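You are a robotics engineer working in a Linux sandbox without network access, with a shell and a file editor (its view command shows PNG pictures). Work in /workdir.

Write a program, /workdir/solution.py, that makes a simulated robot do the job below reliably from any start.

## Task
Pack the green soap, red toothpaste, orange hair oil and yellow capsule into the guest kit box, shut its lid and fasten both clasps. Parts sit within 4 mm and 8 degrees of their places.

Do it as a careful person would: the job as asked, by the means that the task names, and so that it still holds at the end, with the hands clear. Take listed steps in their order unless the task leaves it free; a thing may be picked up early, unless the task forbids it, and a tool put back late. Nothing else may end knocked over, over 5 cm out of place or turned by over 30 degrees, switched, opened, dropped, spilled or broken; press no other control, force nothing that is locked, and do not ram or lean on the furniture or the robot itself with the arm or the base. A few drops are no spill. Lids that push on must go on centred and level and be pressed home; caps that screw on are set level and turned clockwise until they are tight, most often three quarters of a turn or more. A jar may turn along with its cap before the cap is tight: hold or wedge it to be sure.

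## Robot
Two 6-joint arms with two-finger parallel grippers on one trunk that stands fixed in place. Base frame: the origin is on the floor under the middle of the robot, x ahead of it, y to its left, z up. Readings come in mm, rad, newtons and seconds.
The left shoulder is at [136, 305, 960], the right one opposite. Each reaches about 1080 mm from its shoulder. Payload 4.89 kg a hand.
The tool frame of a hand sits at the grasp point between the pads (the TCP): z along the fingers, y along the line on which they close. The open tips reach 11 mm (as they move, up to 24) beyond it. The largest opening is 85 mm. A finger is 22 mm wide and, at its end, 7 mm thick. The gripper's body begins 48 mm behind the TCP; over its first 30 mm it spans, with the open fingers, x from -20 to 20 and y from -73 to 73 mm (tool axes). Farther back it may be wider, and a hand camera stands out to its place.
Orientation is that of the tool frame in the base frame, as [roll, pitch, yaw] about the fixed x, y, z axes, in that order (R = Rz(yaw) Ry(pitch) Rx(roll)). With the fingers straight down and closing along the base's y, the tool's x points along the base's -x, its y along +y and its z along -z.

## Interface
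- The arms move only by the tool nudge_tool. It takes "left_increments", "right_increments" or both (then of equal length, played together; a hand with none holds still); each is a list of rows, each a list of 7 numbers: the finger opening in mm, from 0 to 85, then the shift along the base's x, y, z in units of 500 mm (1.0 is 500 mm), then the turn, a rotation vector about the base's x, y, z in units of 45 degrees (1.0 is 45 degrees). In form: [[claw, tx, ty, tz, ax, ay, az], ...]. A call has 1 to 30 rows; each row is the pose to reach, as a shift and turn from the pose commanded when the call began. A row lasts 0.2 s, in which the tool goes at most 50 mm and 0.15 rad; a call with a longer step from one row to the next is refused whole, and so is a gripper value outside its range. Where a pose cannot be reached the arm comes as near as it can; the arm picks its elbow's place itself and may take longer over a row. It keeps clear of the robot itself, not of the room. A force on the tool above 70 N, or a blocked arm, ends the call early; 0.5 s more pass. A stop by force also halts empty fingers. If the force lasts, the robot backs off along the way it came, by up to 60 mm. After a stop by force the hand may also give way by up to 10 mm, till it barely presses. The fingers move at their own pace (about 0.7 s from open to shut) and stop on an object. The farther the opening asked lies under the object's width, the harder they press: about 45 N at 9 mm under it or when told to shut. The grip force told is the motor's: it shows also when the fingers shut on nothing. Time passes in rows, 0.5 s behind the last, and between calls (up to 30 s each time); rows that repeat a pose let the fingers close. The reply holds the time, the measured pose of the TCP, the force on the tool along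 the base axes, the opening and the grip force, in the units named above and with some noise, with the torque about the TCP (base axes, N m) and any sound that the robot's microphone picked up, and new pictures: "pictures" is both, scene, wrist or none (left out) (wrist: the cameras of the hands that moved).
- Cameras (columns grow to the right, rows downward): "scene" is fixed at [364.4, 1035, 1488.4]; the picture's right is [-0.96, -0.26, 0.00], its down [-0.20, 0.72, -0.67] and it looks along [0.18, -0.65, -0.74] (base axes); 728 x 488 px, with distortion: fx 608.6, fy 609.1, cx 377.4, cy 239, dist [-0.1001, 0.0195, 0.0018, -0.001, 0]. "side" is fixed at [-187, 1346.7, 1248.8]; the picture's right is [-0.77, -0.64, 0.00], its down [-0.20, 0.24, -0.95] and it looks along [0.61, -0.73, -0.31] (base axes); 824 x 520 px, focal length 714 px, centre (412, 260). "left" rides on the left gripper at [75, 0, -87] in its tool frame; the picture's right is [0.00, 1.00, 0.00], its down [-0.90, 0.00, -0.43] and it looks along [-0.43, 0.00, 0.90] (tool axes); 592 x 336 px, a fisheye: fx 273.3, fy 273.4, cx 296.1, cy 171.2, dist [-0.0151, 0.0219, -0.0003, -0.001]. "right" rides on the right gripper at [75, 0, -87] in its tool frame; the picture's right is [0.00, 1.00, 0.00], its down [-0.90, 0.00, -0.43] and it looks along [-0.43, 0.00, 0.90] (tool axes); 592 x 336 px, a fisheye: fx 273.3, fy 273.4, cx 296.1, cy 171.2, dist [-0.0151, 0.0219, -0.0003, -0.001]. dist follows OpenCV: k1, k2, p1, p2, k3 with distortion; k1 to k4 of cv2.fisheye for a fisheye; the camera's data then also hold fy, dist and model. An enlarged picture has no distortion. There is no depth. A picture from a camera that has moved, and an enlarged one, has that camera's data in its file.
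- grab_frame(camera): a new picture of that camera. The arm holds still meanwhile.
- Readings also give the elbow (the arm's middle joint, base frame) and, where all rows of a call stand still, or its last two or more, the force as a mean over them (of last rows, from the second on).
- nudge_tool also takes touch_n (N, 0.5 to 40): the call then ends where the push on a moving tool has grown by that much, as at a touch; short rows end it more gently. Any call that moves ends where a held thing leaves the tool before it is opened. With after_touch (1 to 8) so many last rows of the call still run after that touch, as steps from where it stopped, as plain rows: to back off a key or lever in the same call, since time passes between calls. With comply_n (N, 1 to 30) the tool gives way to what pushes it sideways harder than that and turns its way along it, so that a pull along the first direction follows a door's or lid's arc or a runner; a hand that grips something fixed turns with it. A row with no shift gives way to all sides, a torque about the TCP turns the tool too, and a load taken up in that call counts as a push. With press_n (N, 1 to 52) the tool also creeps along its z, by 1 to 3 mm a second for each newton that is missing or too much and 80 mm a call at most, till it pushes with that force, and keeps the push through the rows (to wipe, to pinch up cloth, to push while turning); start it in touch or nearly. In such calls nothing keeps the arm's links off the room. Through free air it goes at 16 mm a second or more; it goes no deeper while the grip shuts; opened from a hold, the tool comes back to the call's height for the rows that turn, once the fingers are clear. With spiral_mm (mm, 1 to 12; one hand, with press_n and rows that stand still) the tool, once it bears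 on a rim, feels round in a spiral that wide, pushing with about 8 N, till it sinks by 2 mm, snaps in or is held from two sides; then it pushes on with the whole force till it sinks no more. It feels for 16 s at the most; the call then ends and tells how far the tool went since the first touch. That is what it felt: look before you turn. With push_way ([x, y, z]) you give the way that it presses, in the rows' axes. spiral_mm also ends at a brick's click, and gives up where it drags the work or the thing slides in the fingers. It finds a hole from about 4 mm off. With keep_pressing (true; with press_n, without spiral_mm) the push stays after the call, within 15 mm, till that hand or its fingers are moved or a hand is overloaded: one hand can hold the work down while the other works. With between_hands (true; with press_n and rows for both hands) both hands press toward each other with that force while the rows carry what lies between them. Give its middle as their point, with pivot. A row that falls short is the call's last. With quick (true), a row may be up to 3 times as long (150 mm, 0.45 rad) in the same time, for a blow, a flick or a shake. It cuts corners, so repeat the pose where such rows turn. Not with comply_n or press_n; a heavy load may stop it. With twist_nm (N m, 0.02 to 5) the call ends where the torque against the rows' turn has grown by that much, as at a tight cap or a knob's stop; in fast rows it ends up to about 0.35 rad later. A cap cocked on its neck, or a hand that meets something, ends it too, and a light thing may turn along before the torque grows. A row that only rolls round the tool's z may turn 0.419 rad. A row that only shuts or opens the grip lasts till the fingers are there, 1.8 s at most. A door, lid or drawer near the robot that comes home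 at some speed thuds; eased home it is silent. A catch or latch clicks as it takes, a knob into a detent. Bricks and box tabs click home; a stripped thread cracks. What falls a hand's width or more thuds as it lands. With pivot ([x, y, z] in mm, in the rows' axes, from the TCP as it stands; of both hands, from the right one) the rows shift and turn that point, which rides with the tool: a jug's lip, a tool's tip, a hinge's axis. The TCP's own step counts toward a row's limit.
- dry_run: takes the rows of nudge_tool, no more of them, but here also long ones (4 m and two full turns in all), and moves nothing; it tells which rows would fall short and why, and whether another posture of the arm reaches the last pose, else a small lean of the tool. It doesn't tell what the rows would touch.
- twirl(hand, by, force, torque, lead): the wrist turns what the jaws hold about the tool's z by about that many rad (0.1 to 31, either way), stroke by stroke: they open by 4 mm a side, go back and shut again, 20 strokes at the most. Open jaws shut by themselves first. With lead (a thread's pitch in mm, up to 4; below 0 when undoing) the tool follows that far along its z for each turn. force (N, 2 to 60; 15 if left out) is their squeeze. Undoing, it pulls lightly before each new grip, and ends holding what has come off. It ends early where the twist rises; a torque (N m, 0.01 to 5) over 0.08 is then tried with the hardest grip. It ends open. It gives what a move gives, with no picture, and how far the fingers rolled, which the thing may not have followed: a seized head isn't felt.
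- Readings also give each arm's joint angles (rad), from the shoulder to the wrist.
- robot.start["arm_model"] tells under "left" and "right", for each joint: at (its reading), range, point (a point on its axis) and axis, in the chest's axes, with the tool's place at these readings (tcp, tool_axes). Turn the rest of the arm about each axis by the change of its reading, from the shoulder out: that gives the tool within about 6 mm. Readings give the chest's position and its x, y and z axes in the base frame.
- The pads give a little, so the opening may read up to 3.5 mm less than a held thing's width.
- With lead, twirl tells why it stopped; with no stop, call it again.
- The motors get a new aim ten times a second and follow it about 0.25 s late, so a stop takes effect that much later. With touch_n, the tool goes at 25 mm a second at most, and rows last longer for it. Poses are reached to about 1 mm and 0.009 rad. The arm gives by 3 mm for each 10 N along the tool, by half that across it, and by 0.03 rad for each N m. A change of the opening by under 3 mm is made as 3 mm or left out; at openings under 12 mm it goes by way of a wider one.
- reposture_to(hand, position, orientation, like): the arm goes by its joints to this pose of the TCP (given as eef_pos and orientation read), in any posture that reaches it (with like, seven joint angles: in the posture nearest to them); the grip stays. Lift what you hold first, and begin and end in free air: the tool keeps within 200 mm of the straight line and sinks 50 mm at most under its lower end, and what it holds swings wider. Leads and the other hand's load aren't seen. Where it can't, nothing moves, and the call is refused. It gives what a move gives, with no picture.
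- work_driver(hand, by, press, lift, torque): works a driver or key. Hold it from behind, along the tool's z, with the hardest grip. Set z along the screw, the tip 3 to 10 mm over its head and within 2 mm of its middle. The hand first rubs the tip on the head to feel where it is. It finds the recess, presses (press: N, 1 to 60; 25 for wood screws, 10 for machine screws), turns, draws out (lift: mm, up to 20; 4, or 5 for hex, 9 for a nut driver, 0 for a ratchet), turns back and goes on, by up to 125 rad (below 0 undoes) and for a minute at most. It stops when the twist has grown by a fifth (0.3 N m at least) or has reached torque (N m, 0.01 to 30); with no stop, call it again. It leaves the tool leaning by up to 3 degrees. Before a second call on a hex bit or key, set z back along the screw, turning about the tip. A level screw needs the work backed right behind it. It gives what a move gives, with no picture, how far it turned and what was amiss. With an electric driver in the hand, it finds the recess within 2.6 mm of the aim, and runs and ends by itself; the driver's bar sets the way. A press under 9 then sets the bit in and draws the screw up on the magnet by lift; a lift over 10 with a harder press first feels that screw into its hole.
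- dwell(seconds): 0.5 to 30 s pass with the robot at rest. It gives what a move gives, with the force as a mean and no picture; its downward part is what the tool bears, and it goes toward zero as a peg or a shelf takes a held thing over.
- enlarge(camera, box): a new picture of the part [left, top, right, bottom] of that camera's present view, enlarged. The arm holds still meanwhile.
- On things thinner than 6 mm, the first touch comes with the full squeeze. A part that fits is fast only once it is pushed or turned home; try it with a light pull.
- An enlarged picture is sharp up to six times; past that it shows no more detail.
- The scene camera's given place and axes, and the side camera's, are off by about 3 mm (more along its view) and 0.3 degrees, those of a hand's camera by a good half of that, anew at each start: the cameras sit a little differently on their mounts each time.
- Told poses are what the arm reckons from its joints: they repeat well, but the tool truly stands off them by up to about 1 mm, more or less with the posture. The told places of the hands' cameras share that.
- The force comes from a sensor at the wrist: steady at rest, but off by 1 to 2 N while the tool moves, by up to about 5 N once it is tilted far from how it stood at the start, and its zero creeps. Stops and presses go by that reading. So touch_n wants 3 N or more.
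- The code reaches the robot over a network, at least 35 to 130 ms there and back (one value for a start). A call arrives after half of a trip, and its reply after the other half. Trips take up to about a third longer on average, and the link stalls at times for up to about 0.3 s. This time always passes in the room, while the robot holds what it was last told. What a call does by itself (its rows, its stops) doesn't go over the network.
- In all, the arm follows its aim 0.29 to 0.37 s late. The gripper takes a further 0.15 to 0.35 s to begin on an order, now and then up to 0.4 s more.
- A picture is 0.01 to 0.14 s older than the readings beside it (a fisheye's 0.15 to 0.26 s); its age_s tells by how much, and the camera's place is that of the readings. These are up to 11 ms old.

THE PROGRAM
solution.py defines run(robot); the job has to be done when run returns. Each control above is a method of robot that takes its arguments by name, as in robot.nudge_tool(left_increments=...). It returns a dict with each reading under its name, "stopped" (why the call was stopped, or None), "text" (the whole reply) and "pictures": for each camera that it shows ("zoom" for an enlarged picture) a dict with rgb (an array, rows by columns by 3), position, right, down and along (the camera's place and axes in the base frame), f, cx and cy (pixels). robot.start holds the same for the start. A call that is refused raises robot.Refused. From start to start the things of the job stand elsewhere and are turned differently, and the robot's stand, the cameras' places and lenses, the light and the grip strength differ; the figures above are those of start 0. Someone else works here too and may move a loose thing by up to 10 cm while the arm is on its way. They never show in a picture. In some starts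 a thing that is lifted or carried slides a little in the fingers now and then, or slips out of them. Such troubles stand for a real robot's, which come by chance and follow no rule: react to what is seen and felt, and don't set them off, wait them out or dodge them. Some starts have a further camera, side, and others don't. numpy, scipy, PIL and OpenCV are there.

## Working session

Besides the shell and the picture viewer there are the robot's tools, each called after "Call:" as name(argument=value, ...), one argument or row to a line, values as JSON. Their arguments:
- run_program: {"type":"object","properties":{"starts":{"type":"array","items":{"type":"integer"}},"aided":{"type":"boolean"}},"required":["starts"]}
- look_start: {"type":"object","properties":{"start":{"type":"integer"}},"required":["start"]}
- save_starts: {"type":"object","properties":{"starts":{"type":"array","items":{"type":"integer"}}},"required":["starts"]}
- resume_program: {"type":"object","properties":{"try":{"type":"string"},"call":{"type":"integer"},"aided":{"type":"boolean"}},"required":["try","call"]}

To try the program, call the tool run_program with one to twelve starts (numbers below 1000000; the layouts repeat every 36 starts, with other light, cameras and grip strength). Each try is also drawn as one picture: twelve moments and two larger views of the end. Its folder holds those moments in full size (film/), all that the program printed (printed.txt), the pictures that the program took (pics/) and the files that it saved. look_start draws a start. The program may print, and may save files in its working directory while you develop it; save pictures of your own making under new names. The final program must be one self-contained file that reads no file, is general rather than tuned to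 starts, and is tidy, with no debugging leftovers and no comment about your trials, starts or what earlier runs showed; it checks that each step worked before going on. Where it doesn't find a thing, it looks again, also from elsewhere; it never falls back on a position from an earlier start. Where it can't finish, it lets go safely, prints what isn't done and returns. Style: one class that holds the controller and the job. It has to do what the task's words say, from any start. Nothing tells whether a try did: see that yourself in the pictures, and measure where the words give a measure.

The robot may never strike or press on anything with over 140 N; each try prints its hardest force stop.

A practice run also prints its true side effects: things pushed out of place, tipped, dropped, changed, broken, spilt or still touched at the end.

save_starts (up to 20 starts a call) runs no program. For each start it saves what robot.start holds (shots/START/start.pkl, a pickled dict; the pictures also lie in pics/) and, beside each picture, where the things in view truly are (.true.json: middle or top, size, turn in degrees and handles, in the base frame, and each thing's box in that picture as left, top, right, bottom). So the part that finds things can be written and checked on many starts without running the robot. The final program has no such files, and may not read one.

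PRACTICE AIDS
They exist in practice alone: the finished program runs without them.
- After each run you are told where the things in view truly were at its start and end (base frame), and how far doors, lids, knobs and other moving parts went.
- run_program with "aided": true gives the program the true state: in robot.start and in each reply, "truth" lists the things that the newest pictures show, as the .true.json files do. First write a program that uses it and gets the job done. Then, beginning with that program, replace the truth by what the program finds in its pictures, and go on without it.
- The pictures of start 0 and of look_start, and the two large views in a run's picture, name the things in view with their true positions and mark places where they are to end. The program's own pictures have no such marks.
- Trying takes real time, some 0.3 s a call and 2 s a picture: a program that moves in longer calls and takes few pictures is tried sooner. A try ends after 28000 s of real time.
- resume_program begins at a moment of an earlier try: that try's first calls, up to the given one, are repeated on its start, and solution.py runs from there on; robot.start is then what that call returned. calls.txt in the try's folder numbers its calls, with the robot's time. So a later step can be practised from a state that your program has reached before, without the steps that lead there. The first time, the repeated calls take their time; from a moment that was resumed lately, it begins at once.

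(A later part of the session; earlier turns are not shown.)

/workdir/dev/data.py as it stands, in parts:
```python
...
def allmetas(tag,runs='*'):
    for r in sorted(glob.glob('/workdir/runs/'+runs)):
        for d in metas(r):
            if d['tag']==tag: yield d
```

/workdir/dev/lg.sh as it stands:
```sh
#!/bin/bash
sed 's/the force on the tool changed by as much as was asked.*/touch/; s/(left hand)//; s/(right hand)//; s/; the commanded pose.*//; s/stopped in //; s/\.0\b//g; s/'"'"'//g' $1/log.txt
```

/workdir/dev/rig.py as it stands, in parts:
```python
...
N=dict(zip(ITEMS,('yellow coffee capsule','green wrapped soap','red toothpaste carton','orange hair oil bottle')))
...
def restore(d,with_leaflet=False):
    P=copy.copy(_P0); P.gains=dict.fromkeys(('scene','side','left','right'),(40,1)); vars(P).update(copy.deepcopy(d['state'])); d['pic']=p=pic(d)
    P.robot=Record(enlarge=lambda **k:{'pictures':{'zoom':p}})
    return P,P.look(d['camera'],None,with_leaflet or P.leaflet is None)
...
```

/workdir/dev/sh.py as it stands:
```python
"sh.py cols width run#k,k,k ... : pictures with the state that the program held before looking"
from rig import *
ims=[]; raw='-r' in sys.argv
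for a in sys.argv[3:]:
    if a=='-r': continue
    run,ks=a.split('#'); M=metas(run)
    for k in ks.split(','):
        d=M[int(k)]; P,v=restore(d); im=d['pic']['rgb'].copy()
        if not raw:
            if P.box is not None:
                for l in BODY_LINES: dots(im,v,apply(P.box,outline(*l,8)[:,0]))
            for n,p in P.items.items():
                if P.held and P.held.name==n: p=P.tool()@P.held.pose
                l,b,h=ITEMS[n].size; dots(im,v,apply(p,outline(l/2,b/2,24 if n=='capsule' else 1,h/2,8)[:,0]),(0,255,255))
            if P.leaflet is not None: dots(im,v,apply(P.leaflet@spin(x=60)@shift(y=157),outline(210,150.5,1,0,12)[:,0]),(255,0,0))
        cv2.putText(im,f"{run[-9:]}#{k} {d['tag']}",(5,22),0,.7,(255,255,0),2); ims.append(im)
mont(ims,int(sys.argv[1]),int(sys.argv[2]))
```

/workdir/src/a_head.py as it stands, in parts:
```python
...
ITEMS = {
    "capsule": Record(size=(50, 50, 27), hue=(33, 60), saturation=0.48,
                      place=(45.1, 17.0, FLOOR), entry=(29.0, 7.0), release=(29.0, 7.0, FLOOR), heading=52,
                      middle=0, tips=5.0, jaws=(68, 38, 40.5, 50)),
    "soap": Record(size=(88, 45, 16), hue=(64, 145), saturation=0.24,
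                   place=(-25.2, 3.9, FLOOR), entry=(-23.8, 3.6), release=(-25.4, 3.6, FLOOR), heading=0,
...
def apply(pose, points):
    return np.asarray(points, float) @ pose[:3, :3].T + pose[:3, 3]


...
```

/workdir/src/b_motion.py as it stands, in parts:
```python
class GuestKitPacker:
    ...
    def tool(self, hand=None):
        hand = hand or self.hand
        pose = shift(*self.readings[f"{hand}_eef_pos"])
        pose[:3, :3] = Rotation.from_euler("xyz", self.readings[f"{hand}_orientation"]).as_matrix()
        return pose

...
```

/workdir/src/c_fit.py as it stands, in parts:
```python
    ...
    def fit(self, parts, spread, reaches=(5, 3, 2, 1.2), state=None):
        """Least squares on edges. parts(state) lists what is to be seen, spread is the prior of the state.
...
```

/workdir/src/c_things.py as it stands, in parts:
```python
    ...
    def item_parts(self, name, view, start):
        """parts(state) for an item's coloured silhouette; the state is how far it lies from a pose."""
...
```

View /workdir/dev/a.png

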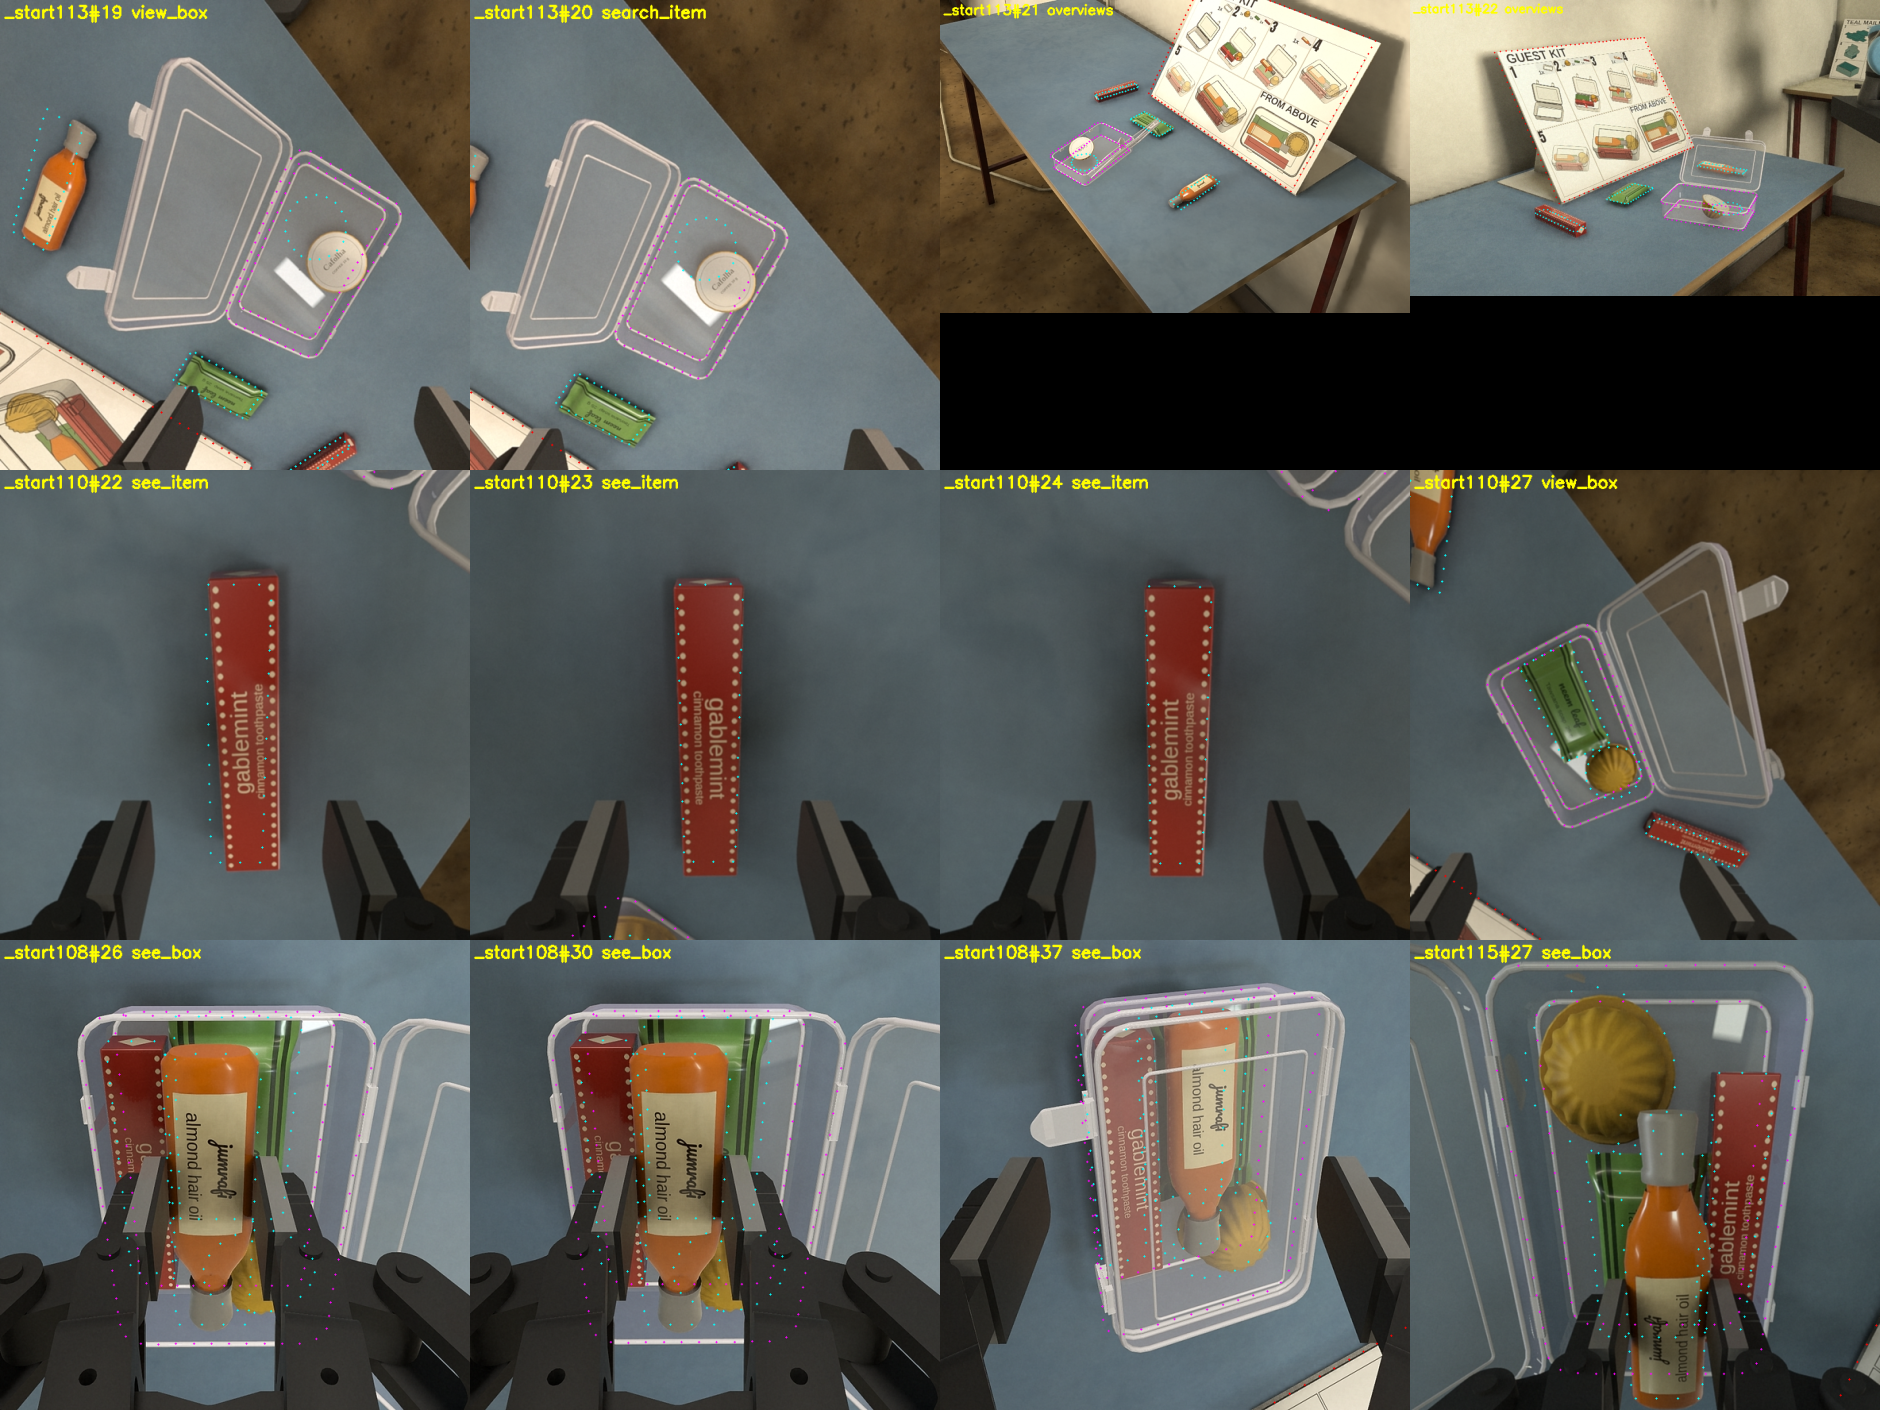

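```bash
cd /workdir && cat > dev/t13.py <<'EOF'
from rig import *
for d in allmetas('see_box',sys.argv[1]):
    if d['state']['held']:
        P,v=restore(d); n=P.held.name; start=P.tool()@P.held.pose; t=d['truth'][N[n]]
        r=P.fit(P.item_parts(n,v,start),(6, 6, 0.01, 3) if n == "capsule" else (6,1,1,3,.01,5),(9,5,3,2)); c=apply(inv(start),t['centre'])-(0,0,ITEMS[n].size[2]/2)
        if n=='hair oil' or norm(c)>2 or t.get('tilt',0)>1 or norm(r.state)>3: print(d['file'],n,r.state,round(r.share,2),c,t.get('tilt'),P.readings[P.hand+'_finger_force'])
EOF
python dev/t13.py '017*'; dev/lg.sh runs/017_start109 | grep -A3 'pack hair'; python dev/sh.py 3 500 017_start110#34,35 017_start109#31 -r
```

```text
017_start108#26 hair oil [-0.8 -0.3  0.2 -1.8  0.   0.6] 1.0 [-0.  -0.1 -3.5] 1 18.9
017_start108#30 hair oil [-1.4 -0.3  0.4 -1.   0.   1. ] 1.0 [-0.6 -0.  -2.3] 0 18.7
017_start109#27 hair oil [ 0.3 -0.3  0.1  1.   0.  -0.9] 1.05 [ 0.4 -0.  -0.1] 1 19.1
017_start110#33 hair oil [-0.7  0.4  0.4  1.5 -0.   0.4] 1.03 [ 0.4 -0.1  0.1] 0 17.4
017_start111#24 hair oil [ 0.9 -0.4  0.1  1.9  0.  -0.6] 1.07 [ 0.9 -0.5 -0.1] 0 19.5
017_start112#26 hair oil [-0.4  0.2  0.   1.1 -0.  -0.3] 0.95 [-0.8 -0.1 -0.7] 0 18.3
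017_start114#30 hair oil [-1.4 -0.5  0.3  1.3  0.   0.4] 1.08 [-1.2  0.1  0.4] 1 18.6
017_start115#27 hair oil [ 1.1 -0.3  0.1  0.1  0.  -1.3] 0.99 [ 0.2  0.2 -2.2] 1 16.3
pack hair oil l t 202
  #28 box [711.2  43. ] 105 lid 123 (E[0.5 0.2 0.2] lid 123.9) h[ 1.8 -1.6  0.   0.4](T[ 1.9 -1.6  0.5] tilt 0)
adjust hair oil l t 233
  #29 box [711.7  42.2] 105 lid 122.5 (E[-0.4 -0.   0.2] lid 124) h[ 0.3 -0.3  0.   0.2](T[ 0.2 -0.1  0.5] tilt 0)
```

View /workdir/dev/a.png

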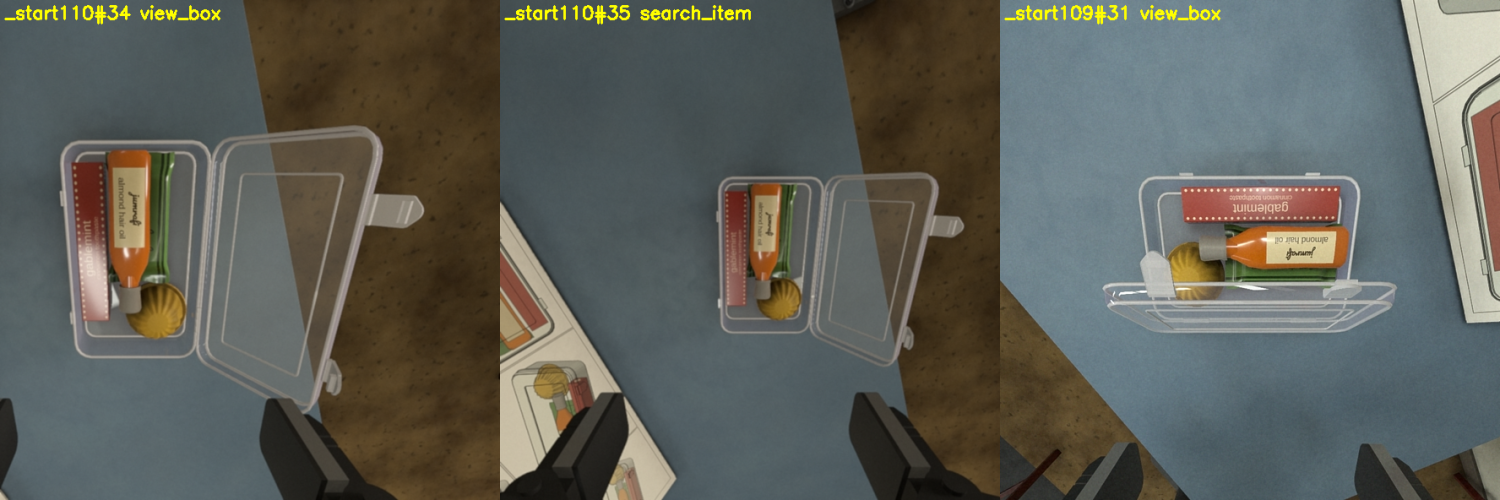

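```bash
cd /workdir && ls && ls dev src && wc -l src/*.py && cat dev/build.sh
```

```text
__pycache__
dev
pics
runs
shots
solution.py
src
start0
dev:
a.png
b.png
build.sh
cal.pkl
cam.py
col.py
data.py
e1.py
e2.py
e3.py
e4.py
e5.py
e6.py
e7.py
ed.py
fake.py
g1.py
g2.py
g3.py
geo.py
lay.png
leaf.py
leaf2.py
lg.sh
lib.py
list.py
list.txt
m0.png
m1.png
m2.png
mont.py
odd.sh
ov.py
plot.py
rig.py
sh.py
t1.py
t10.py
t11.py
t12.py
t13.py
t2.py
t3.py
t4.py
t5.py
t6.py
t7.py
t8.py
t9.py
tail_debug.py
tail_truth.py
z.sh

src:
a_head.py
a_vis.py
b_motion.py
c_fit.py
c_see.py
c_stub.py
c_things.py
d_job.py
  116 src/a_head.py
   62 src/a_vis.py
  263 src/b_motion.py
   51 src/c_fit.py
  126 src/c_see.py
   93 src/c_stub.py
  364 src/c_things.py
  430 src/d_job.py
 1505 total
#!/bin/bash
cd /workdir; cat src/{a_head,a_vis,b_motion,c_see,c_fit,c_things,d_job}.py > solution.py
[ "$1" = debug ] && cat dev/tail_debug.py >> solution.py
python -m py_compile solution.py && wc -l solution.py
```

```bash
cd /workdir && cat src/a_head.py src/a_vis.py src/b_motion.py
```

```text
"""Pack the guest kit box as its leaflet shows, shut the lid and fasten both clasps.

Lengths are in mm and angles in degrees. A pose is a 4 x 4 matrix. The frame of a
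thing lies in the middle of its underside, with x along its length; the y axis of
the box points to its hinge.
"""
from itertools import product
from types import SimpleNamespace as Record

import cv2
import numpy as np
from numpy.linalg import inv, norm
from scipy import ndimage
from scipy.spatial.transform import Rotation

TABLE = 740.0
TABLE_COLOUR = np.array([0.85, 1.0, 1.08])
CRUISE = 190.0
CARRY = 42.0
HANDS = ("left", "right")
DOWN = np.diag([-1.0, 1.0, -1.0, 1.0])

FLOOR = 3.5
RIM = 31.0
LID_TOP = 41.4
HINGE = np.array([0.0, 47.5, 32.0])
CLASPS = (42.0, -42.0)
HALF_OPEN = 65.0
OPEN = 124.0

# The white edges of the clear box: half length, half width, corner radius, height.
BODY_LINES = ((69.6, 41.5, 7.5, 1.0), (74.1, 46.0, 11.0, 30.4))
LID_LINES = ((56.7, 30.6, 3.0, 41.0), (73.1, 45.0, 10.5, 40.5), (74.9, 46.8, 12.0, 32.4))

# The items in packing order.
#   hue, saturation: the range of its colour, and the least that counts
#   place: where it belongs in the box
#   entry, release, heading: where it passes the rim, where it is let go, and the hand's turn there
#   middle, tips: where the fingertips take it, along its length and over its underside
#   jaws: the openings to approach, to squeeze, that holding it reads, and to let go
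# There is no room for a finger between the walls and the capsule or the toothpaste, so the
# one is pushed the last of the way, and the other is let go into its slot from the rim.
ITEMS = {
    "capsule": Record(size=(50, 50, 27), hue=(33, 60), saturation=0.48,
                      place=(45.1, 17.0, FLOOR), entry=(29.0, 7.0), release=(29.0, 7.0, FLOOR), heading=52,
                      middle=0, tips=5.0, jaws=(68, 38, 40.5, 50)),
    "soap": Record(size=(88, 45, 16), hue=(64, 145), saturation=0.24,
                   place=(-25.2, 3.9, FLOOR), entry=(-23.8, 3.6), release=(-25.4, 3.6, FLOOR), heading=0,
                   middle=0, tips=5.0, jaws=(65, 40, 44.8, 48)),
    "toothpaste": Record(size=(110, 21, 19), hue=(-25, 18), saturation=0.32,
                         place=(-8.0, -31.4, FLOOR), entry=(-8.0, -29.0), release=(-8.0, -31.6, 20.5), heading=0,
                         middle=0, tips=12.0, jaws=(45, 18, 20.7, 30)),
    "hair oil": Record(size=(105, 27, 17), hue=(16, 35), saturation=0.48,
                       place=(-17.5, -4.0, 19.5), entry=(-15.4, -5.5), release=(-17.2, -4.8, 19.5), heading=0,
                       middle=-10, tips=4.5, jaws=(50, 24, 27.2, 33)),
}

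# Where the leaflet pictures each item: along the sheet from its middle, and up from its foot.
LEAFLET_MARKS = {
    "toothpaste": ((76, 43), (98, 43), (119, 43), (140, 43), (162, 43), (-78, 69), (-45, 57), (-15, 46), (-67, 177)),
    "capsule": ((156, 87), (176, 87), (166, 77), (166, 97), (15, 68)),
    "soap": ((75, 87), (105, 87), (130, 87), (-63, 191)),
}


def shift(x=0.0, y=0.0, z=0.0):
    pose = np.eye(4)
    pose[:3, 3] = x, y, z
    return pose


def spin(x=0.0, y=0.0, z=0.0):
    pose = np.eye(4)
    pose[:3, :3] = cv2.Rodrigues(np.radians([x, y, z]))[0]
    return pose


def on_table(x, y, yaw):
    return shift(x, y, TABLE) @ spin(z=yaw)


def apply(pose, points):
    return np.asarray(points, float) @ pose[:3, :3].T + pose[:3, 3]


def yaw_of(pose):
    return np.degrees(np.arctan2(pose[1, 0], pose[0, 0]))


def tilt_of(pose):
    return np.degrees(np.arccos(np.clip(pose[2, 2], -1, 1)))


def wrap(angle, period=360):
    return (angle + period / 2) % period - period / 2


def unit(vectors):
    return vectors / (norm(vectors, axis=-1, keepdims=True) + 1e-9)


def between(start, end):
    """The shift and the rotation vector that lead from one pose to another."""
    turn = Rotation.from_matrix(end[:3, :3] @ start[:3, :3].T)
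    return end[:3, 3] - start[:3, 3], turn.as_rotvec(degrees=True)


def tip_reach(width):
    """How far the fingertips stand beyond the TCP at this opening."""
    return np.sqrt(57.5 ** 2 - (width / 2 - 5.5) ** 2) - 33


def lid_pose(angle):
    return shift(*HINGE) @ spin(x=-angle) @ shift(*-HINGE)


def outline(half_x, half_y, radius, z, spacing=4.0):
    """A rounded rectangle as short segments, anticlockwise."""
    angles = np.radians([90 * corner + step for corner in range(4) for step in range(0, 91, 10)])
    signs = np.repeat([(1, 1), (-1, 1), (-1, -1), (1, -1)], 10, axis=0)
    corners = signs * (half_x - radius, half_y - radius) + radius * np.c_[np.cos(angles), np.sin(angles)]
    return segments(np.c_[corners, np.full(40, z)], spacing)


def segments(corners, spacing):
    """A closed polygon cut into segments of about equal length."""
    ring = np.vstack([corners, corners[:1]])
    way = np.r_[0, np.cumsum(norm(np.diff(ring, axis=0), axis=1))]
    stops = np.linspace(0, way[-1], int(way[-1] / spacing) + 1)
    points = np.stack([np.interp(stops, way, column) for column in ring.T], 1)
    return np.stack([points[:-1], points[1:]], 1)


def corners(*spans):
    return np.array(list(product(*spans)), float)


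def coloured_hull(name):
    """Points whose convex hull is the coloured part of an item."""
    around = np.radians(np.arange(0, 360, 15))
    cos, sin = np.cos(around), np.sin(around)
    if name == "capsule":
        return np.vstack([np.c_[r * cos, r * sin, z + 0 * cos] for r, z in ((24.9, 0.5), (18, 15), (14, 23), (9, 27))])
    if name == "soap":
        return np.vstack([corners((-44.3, 44.3), (-20.9, 20.9), (8,)), corners((-29, 29), (-18.5, 18.5), (1, 15))])
    if name == "toothpaste":
        return np.vstack([corners((-55, 55), (-10.5, 10.5), (19,)), corners((-53, 53), (-10.5, 10.5), (0,))])
    cos, sin = np.sign(cos) * abs(cos) ** 0.6, np.sign(sin) * abs(sin) ** 0.6
    sections = ((-52.3, 11, 6), (-49, 13.1, 8), (9, 13.3, 8), (19, 11.4, 7), (31, 5.5, 4))
    return np.vstack([np.c_[x + 0 * cos, a * cos, 8.5 + b * sin] for x, a, b in sections])


def grid(centre, reach, step):
    """Points at the centre's height, on a square grid round it."""
    span = np.arange(-reach, reach + step / 2, step)
    return centre + corners(span, span, (0,))


def ramp(values, width):
    return np.clip(values / width + 0.5, 0, 1)


def project(view, local):
    """The pixels of points that are given in the camera's frame."""
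    return local[..., :2] / np.maximum(local[..., 2:], 1.0) * view.f + view.centre


def sample(image, pixels):
    flat = np.clip(pixels, -9, 9999).astype(np.float32).reshape(len(pixels), -1, 2)
    return cv2.remap(image, flat, None, cv2.INTER_LINEAR).reshape(pixels.shape[:-1] + image.shape[2:])


def nudged(pose, change):
    """A pose changed in its own frame by x, y, yaw and, if given, z, roll and pitch."""
    x, y, yaw, z, roll, pitch = np.r_[change, np.zeros(6 - len(change))]
    return pose @ shift(x, y, z) @ spin(roll, pitch, yaw)


class GuestKitPacker:
    """The controller and the job. A step that did not work raises RuntimeError."""

    def __init__(self, robot):
        self.robot = robot
        self.readings = dict(robot.start)
        self.cameras = robot.start["pictures"]
        chest = np.array(robot.start["chest position"], float)
        self.shoulder = {hand: chest + robot.start["arm_model"][hand]["point"][0] for hand in HANDS}
        self.mount = {hand: inv(self.tool(hand)) @ self.camera_pose(self.cameras[hand]) for hand in HANDS}
        self.mount_error = {}
        self.gains = dict.fromkeys(self.cameras, (40, 1))
        self.grip = dict.fromkeys(HANDS, 85.0)
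        self.hand = self.packer = HANDS[0]
        self.leaflet = self.box = self.held = None
        self.table_map = np.zeros((240, 140), bool)
        self.lid = 0.0
        self.folds = dict.fromkeys(CLASPS, 95.0)
        self.items = {}
        self.slid = np.zeros(2)
        self.undone = [f"packing the {name}" for name in ITEMS] + ["shutting the lid", "fastening the clasps"]

    # Moving

    def tool(self, hand=None):
        hand = hand or self.hand
        pose = shift(*self.readings[f"{hand}_eef_pos"])
        pose[:3, :3] = Rotation.from_euler("xyz", self.readings[f"{hand}_orientation"]).as_matrix()
        return pose

    def width(self):
        return self.readings[f"{self.hand}_width"]

    def follow(self, poses, grip=None, step=45.0, turn=8.0, hold=0, **options):
        """Move straight from pose to pose; returns why the move stopped early, if it did."""
        if grip is not None:
            self.grip[self.hand] = float(grip)
        origin = last = self.tool()
        rows = []
        for pose in poses:
            offset, rotation = between(last, pose)
            count = int(max(1, np.ceil(max(norm(offset) / step, norm(rotation) / turn) - 0.01)))
            for part in np.arange(1, count + 1) / count:
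                row = spin(*rotation * part) @ last
                row[:3, 3] = last[:3, 3] + offset * part
                rows.append(row)
            last = pose
        rows += rows[-1:] * hold
        for first in range(0, len(rows), 30):
            batch = rows[first:first + 30]
            steps = [between(origin, row) for row in batch]
            increments = [np.r_[self.grip[self.hand], d / 500, r / 45].tolist() for d, r in steps]
            self.readings.update(self.robot.nudge_tool(**{f"{self.hand}_increments": increments}, **options))
            if self.readings["stopped"]:
                break
            origin = batch[-1]
        return self.readings["stopped"]

    def move(self, *poses, **options):
        """A move that has to arrive."""
        stopped = self.follow(poses, **options)
        offset, rotation = between(self.tool(), poses[-1])
        if stopped or norm(offset) > 5 or norm(rotation) > 3:
            raise RuntimeError(stopped or "the hand fell short")

    def feel(self, pose, step, force):
        """Move down to a pose till a touch that comes twice at one height; returns whether there was one."""
        height = np.inf
        while self.follow([pose], step=step, touch_n=force):
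            if self.held and self.width() < ITEMS[self.held.name].jaws[1] + 0.7:
                raise RuntimeError(f"the {self.held.name} slipped")
            if self.tool()[2, 3] > height - 1:
                return True
            height, step = self.tool()[2, 3], min(step, 2)
        return False

    def lower(self, pose, slack=2.0):
        """Move down to a pose gently; a touch more than slack above it is a failure."""
        if self.follow([pose], step=5, touch_n=5) and self.tool()[2, 3] > pose[2, 3] + 1:
            self.feel(pose, 3, 5)
        if self.tool()[2, 3] > pose[2, 3] + slack:
            raise RuntimeError("the hand met something on its way down")

    def jaws(self, width):
        self.follow([self.tool()], grip=width, hold=3)

    def rise(self, height):
        self.move(shift(z=height) @ self.tool(), step=15)

    def travel(self, goal, grip=None):
        """Go to a pose round whatever stands in the way."""
        grip = self.grip[self.hand] if grip is None else grip
        self.move(*self.route(goal, grip), grip=grip, hold=1)

    def park(self):
        """Lift the hand and draw it in before its shoulder."""
        outward = np.sign(self.shoulder[self.hand][1])
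        rest = shift(*self.shoulder[self.hand] + (320, 10 * outward, 150)) @ DOWN
        if self.leaflet is None:
            self.follow([shift(z=max(0, rest[2, 3] - self.tool()[2, 3])) @ self.tool(), rest], hold=1)
        else:
            self.travel(rest, 85)

    def use(self, hand):
        if hand != self.hand:
            self.park()
            self.hand = hand

    # Reach and room

    def posture(self, hand, poses):
        """The elbow-up inverse kinematics of a stack of tool poses."""
        shoulder = self.shoulder[hand]
        sideways = -134 * np.sign(shoulder[1])
        across, along = poses[:, :3, 0], poses[:, :3, 2]
        wrist = poses[:, :3, 3] - 242 * along
        x, y, _ = (wrist - shoulder).T
        azimuth = np.arctan2(y, x) - np.arcsin(np.clip(sideways / np.hypot(x, y), -1, 1))
        ahead = np.stack([np.cos(azimuth), np.sin(azimuth), 0 * x], 1)
        normal = np.cross((0, 0, 1), ahead)
        link = unit(np.cross(along, normal))
        forearm = wrist - 100 * link - sideways * normal - shoulder
        span = norm(forearm, axis=1)
        slope = (np.arctan2(forearm[:, 2], (forearm * ahead).sum(1))
                 + np.arccos(np.clip((425 ** 2 + span ** 2 - 392 ** 2) / (850 * span), -1, 1)))
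        elbow = 425 * (np.cos(slope)[:, None] * ahead + np.outer(np.sin(slope), (0, 0, 1)))
        roll = np.arctan2((np.cross(link, across) * along).sum(1), -(link * across).sum(1))
        links = [wrist - 100 * link] + [shoulder + forearm + (elbow - forearm) * k / 5 for k in range(6)]
        return Record(azimuth=np.degrees(azimuth), roll=np.degrees(roll), span=span, links=np.stack(links, 1))

    def spheres(self, hand, poses, width, load=None):
        """Centres (pose by sphere) and radii of spheres that cover the hand, its load and the arm."""
        half, tip = width / 2, tip_reach(width)
        finger = [(7, half + 4, tip - 4, 4), (4, half + 8, tip - 18, 9), (0, half + 13, tip - 34, 14),
                  (0, half + 19, tip - 50, 16), (0, 46 + half / 3, -62, 18)]
        balls = [(a * x, b * y, z, r) for x, y, z, r in finger for a in (1, -1)[:1 + (x > 0)] for b in (1, -1)]
        balls += [(0, 0, -90, 42), (0, 0, -135, 45), (0, 0, -185, 45), (0, 0, -242, 58),
                  (78, 0, -95, 28), (50, 0, -120, 22), (-48, 0, -115, 26)]
        if load:
            length, breadth, height = ITEMS[load.name].size
            corners = product(np.linspace(8 - length / 2, length / 2 - 8, 4), (8 - breadth / 2, breadth / 2 - 8))
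            balls += [(*apply(load.pose, (x, y, 10)), 10) for x, y in corners]
        balls = np.array(balls)
        centres = balls[:, :3] @ poses[:, :3, :3].transpose(0, 2, 1) + poses[:, None, :3, 3]
        links = self.posture(hand, poses).links
        return np.concatenate([centres, links], 1), np.r_[balls[:, 3], 62, 70, 48, 48, 48, 55, 75]

    def room(self, poses, width, blocks, hand=None, load=None):
        """For each tool pose, the least margin to the arm's limits, the other arm and the blocks."""
        hand, poses = hand or self.hand, np.array(poses)
        arm = self.posture(hand, poses)
        centres, radii = self.spheres(hand, poses, width, load)
        margins = [812 - arm.span, arm.span - 160, 2 * (171 - abs(arm.roll))]
        for pose, low, high in blocks:
            local = apply(inv(pose), centres)
            outside = np.maximum(np.array(low) - local, local - high)
            gaps = norm(np.maximum(outside, 0), axis=2) + np.minimum(outside.max(2), 0)
            margins.append((gaps - radii).min(1))
        return np.min(margins, axis=0)

    def fixed_blocks(self, hand=None):
        """The leaflet, the wall behind it and the resting arm, each as (pose, low corner, high corner)."""
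        idle = self.shoulder[HANDS[(hand or self.hand) == HANDS[0]]]
        return [(self.leaflet @ spin(x=60), (-220, -5, -12), (220, 315, 8)),
                (self.leaflet, (-220, 60, 0), (220, 200, 100)),
                (self.leaflet, (-2000, 200, -500), (2000, 900, 2000)),
                (shift(*idle), (100, -115, 120), (390, 115, 500))]

    def box_blocks(self, box, lid):
        """The box and its lid with the clasps; a half-open lid has one of them folded in."""
        return [(box, (-76, -48, 0), (76, 50, 32)),
                (box @ lid_pose(lid), (-77, -70, 31), (77, 48, 43)),
                (box @ lid_pose(lid), (34, -64, 18), (50, -46, 36))]

    def item_blocks(self, but=None):
        sizes = {name: np.array(ITEMS[name].size) for name in self.items if name != but}
        return [(self.items[name], size * (-0.5, -0.5, 0) - 2, size * (0.5, 0.5, 1) + 2)
                for name, size in sizes.items()]

    def all_blocks(self, but=None):
        box = [] if self.box is None else self.box_blocks(self.box, self.lid)
        return self.fixed_blocks() + box + self.item_blocks(but)

    def roomiest(self, options, width, blocks, hand=None):
        """Of several lists of poses, the first with ample room, else the one with most: index and room."""
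        rooms = [min(12, self.room(poses, width, blocks, hand).min()) for poses in options]
        return int(np.argmax(rooms)), max(rooms)

    def choose(self, options, width, what):
        """Of several lists of poses in the box's frame, the one to work with."""
        index, room = self.roomiest([self.box @ poses for poses in options], width, self.fixed_blocks())
        if room < -4:
            raise RuntimeError(f"there is no room to {what}")
        return options[index]

    def path(self, start, goal, corners, shares):
        """Rows from start over corners to goal, with these shares of the turn done at the corners."""
        ends = np.array([start, goal])
        arm = self.posture(self.hand, ends)
        axes = np.cross((0, 0, -1), ends[:, :3, 2])
        leans = unit(axes) * np.degrees(np.arccos(np.clip(-ends[:, 2, 2:3], -1, 1)))
        first, last = (yaw_of(spin(*-lean) @ end @ DOWN) for lean, end in zip(leans, ends))
        by_joints = np.diff(arm.roll + arm.azimuth)[0]
        turn = by_joints + wrap(last - first - by_joints)
        keys = np.c_[np.vstack([start[:3, 3], *corners, goal[:3, 3]]), np.r_[0, shares, 1]]
        steps = np.diff(keys, axis=0)
        sweep = np.hypot(turn, norm(leans[1] - leans[0]))
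        counts = np.ceil(np.maximum(norm(steps[:, :3], axis=1) / (24 if self.held else 44),
                                    steps[:, 3] * sweep / (6 if self.held else 7.5)) + 1e-6)
        times = np.r_[0, np.cumsum(counts)]
        rows = np.stack([np.interp(np.arange(1, times[-1] + 1), times, column) for column in keys.T], 1)
        share = rows[:, 3:]
        rotations = (Rotation.from_rotvec(leans[0] + share * (leans[1] - leans[0]), degrees=True)
                     * Rotation.from_rotvec((first + share * turn) * (0, 0, 1), degrees=True))
        poses = np.tile(np.eye(4), (len(rows), 1, 1))
        poses[:, :3, :3], poses[:, :3, 3] = rotations.as_matrix() @ DOWN[:3, :3], rows[:, :3]
        return poses

    def route(self, goal, grip):
        """The shortest clear path; a load stays low and over the table where it can."""
        start = self.tool()
        a, b = start[:3, 3], goal[:3, 3]
        shoulder = self.shoulder[self.hand][:2]
        middle = (a + b)[:2] / 2 if self.box is None else self.box[:2, 3]
        ring = [np.array([np.cos(angle), np.sin(angle)]) for angle in np.radians(range(0, 360, 30))]
        detours = [[]] + [[middle + radius * way] for radius in (110, 190, 270) for way in ring]
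        detours += [[middle + 230 * ring[k], middle + 190 * ring[(k + side) % 12]]
                    for k in range(12) for side in (-2, 2)]
        inland = self.inland()
        level = max(a[2], b[2])
        plans = []
        for height in {level, max(level, TABLE + CRUISE), max(level, TABLE + 320)}:
            raised = np.array([shift(z=height - pose[2, 3]) @ pose for pose in (start, goal)])
            excess = self.posture(self.hand, raised).span - 805
            drawn_in = np.clip(1.4 * excess, 0, height - np.array([a[2], b[2]]))
            ends = raised[:, :2, 3] + drawn_in[:, None] * unit(shoulder - raised[:, :2, 3])
            for detour in detours:
                corners = np.array([(*spot, height) for spot in [ends[0], *detour, ends[1]]])
                lengths = np.cumsum(norm(np.diff(np.vstack([a, corners, b]), axis=0), axis=1) + 1)
                cost = lengths[-1]
                if self.held:
                    cost += 3 * (height - level) + sum(10 * max(0, 40 - inland[self.cell(spot)]) for spot in detour)
                even = (lengths[:-1] - lengths[0]) / (lengths[-2] - lengths[0])
                plans.append((cost, corners, even))
                if detour:
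                    plans += [(cost + 30, corners, np.ceil(even)), (cost + 30, corners, np.floor(even))]
        blocks = self.all_blocks(self.held and self.held.name)
        width = max(grip, self.width())
        at_ends = self.room([start, goal], width, blocks, load=self.held)
        best, most = None, -np.inf
        for _, corners, shares in sorted(plans, key=lambda plan: plan[0]):
            poses = self.path(start, goal, corners, shares)
            away = norm(poses[:, None, :3, 3] - np.array([a, b]), axis=2)
            wanted = np.minimum(6, (at_ends - 2 + 0.04 * away).min(1))
            spare = (self.room(poses, width, blocks, load=self.held) - wanted).min()
            if spare > most:
                best, most = poses, spare
            if spare >= 0:
                break
        if most < -6:
            raise RuntimeError("there is no clear way for the hand")
        return best
```

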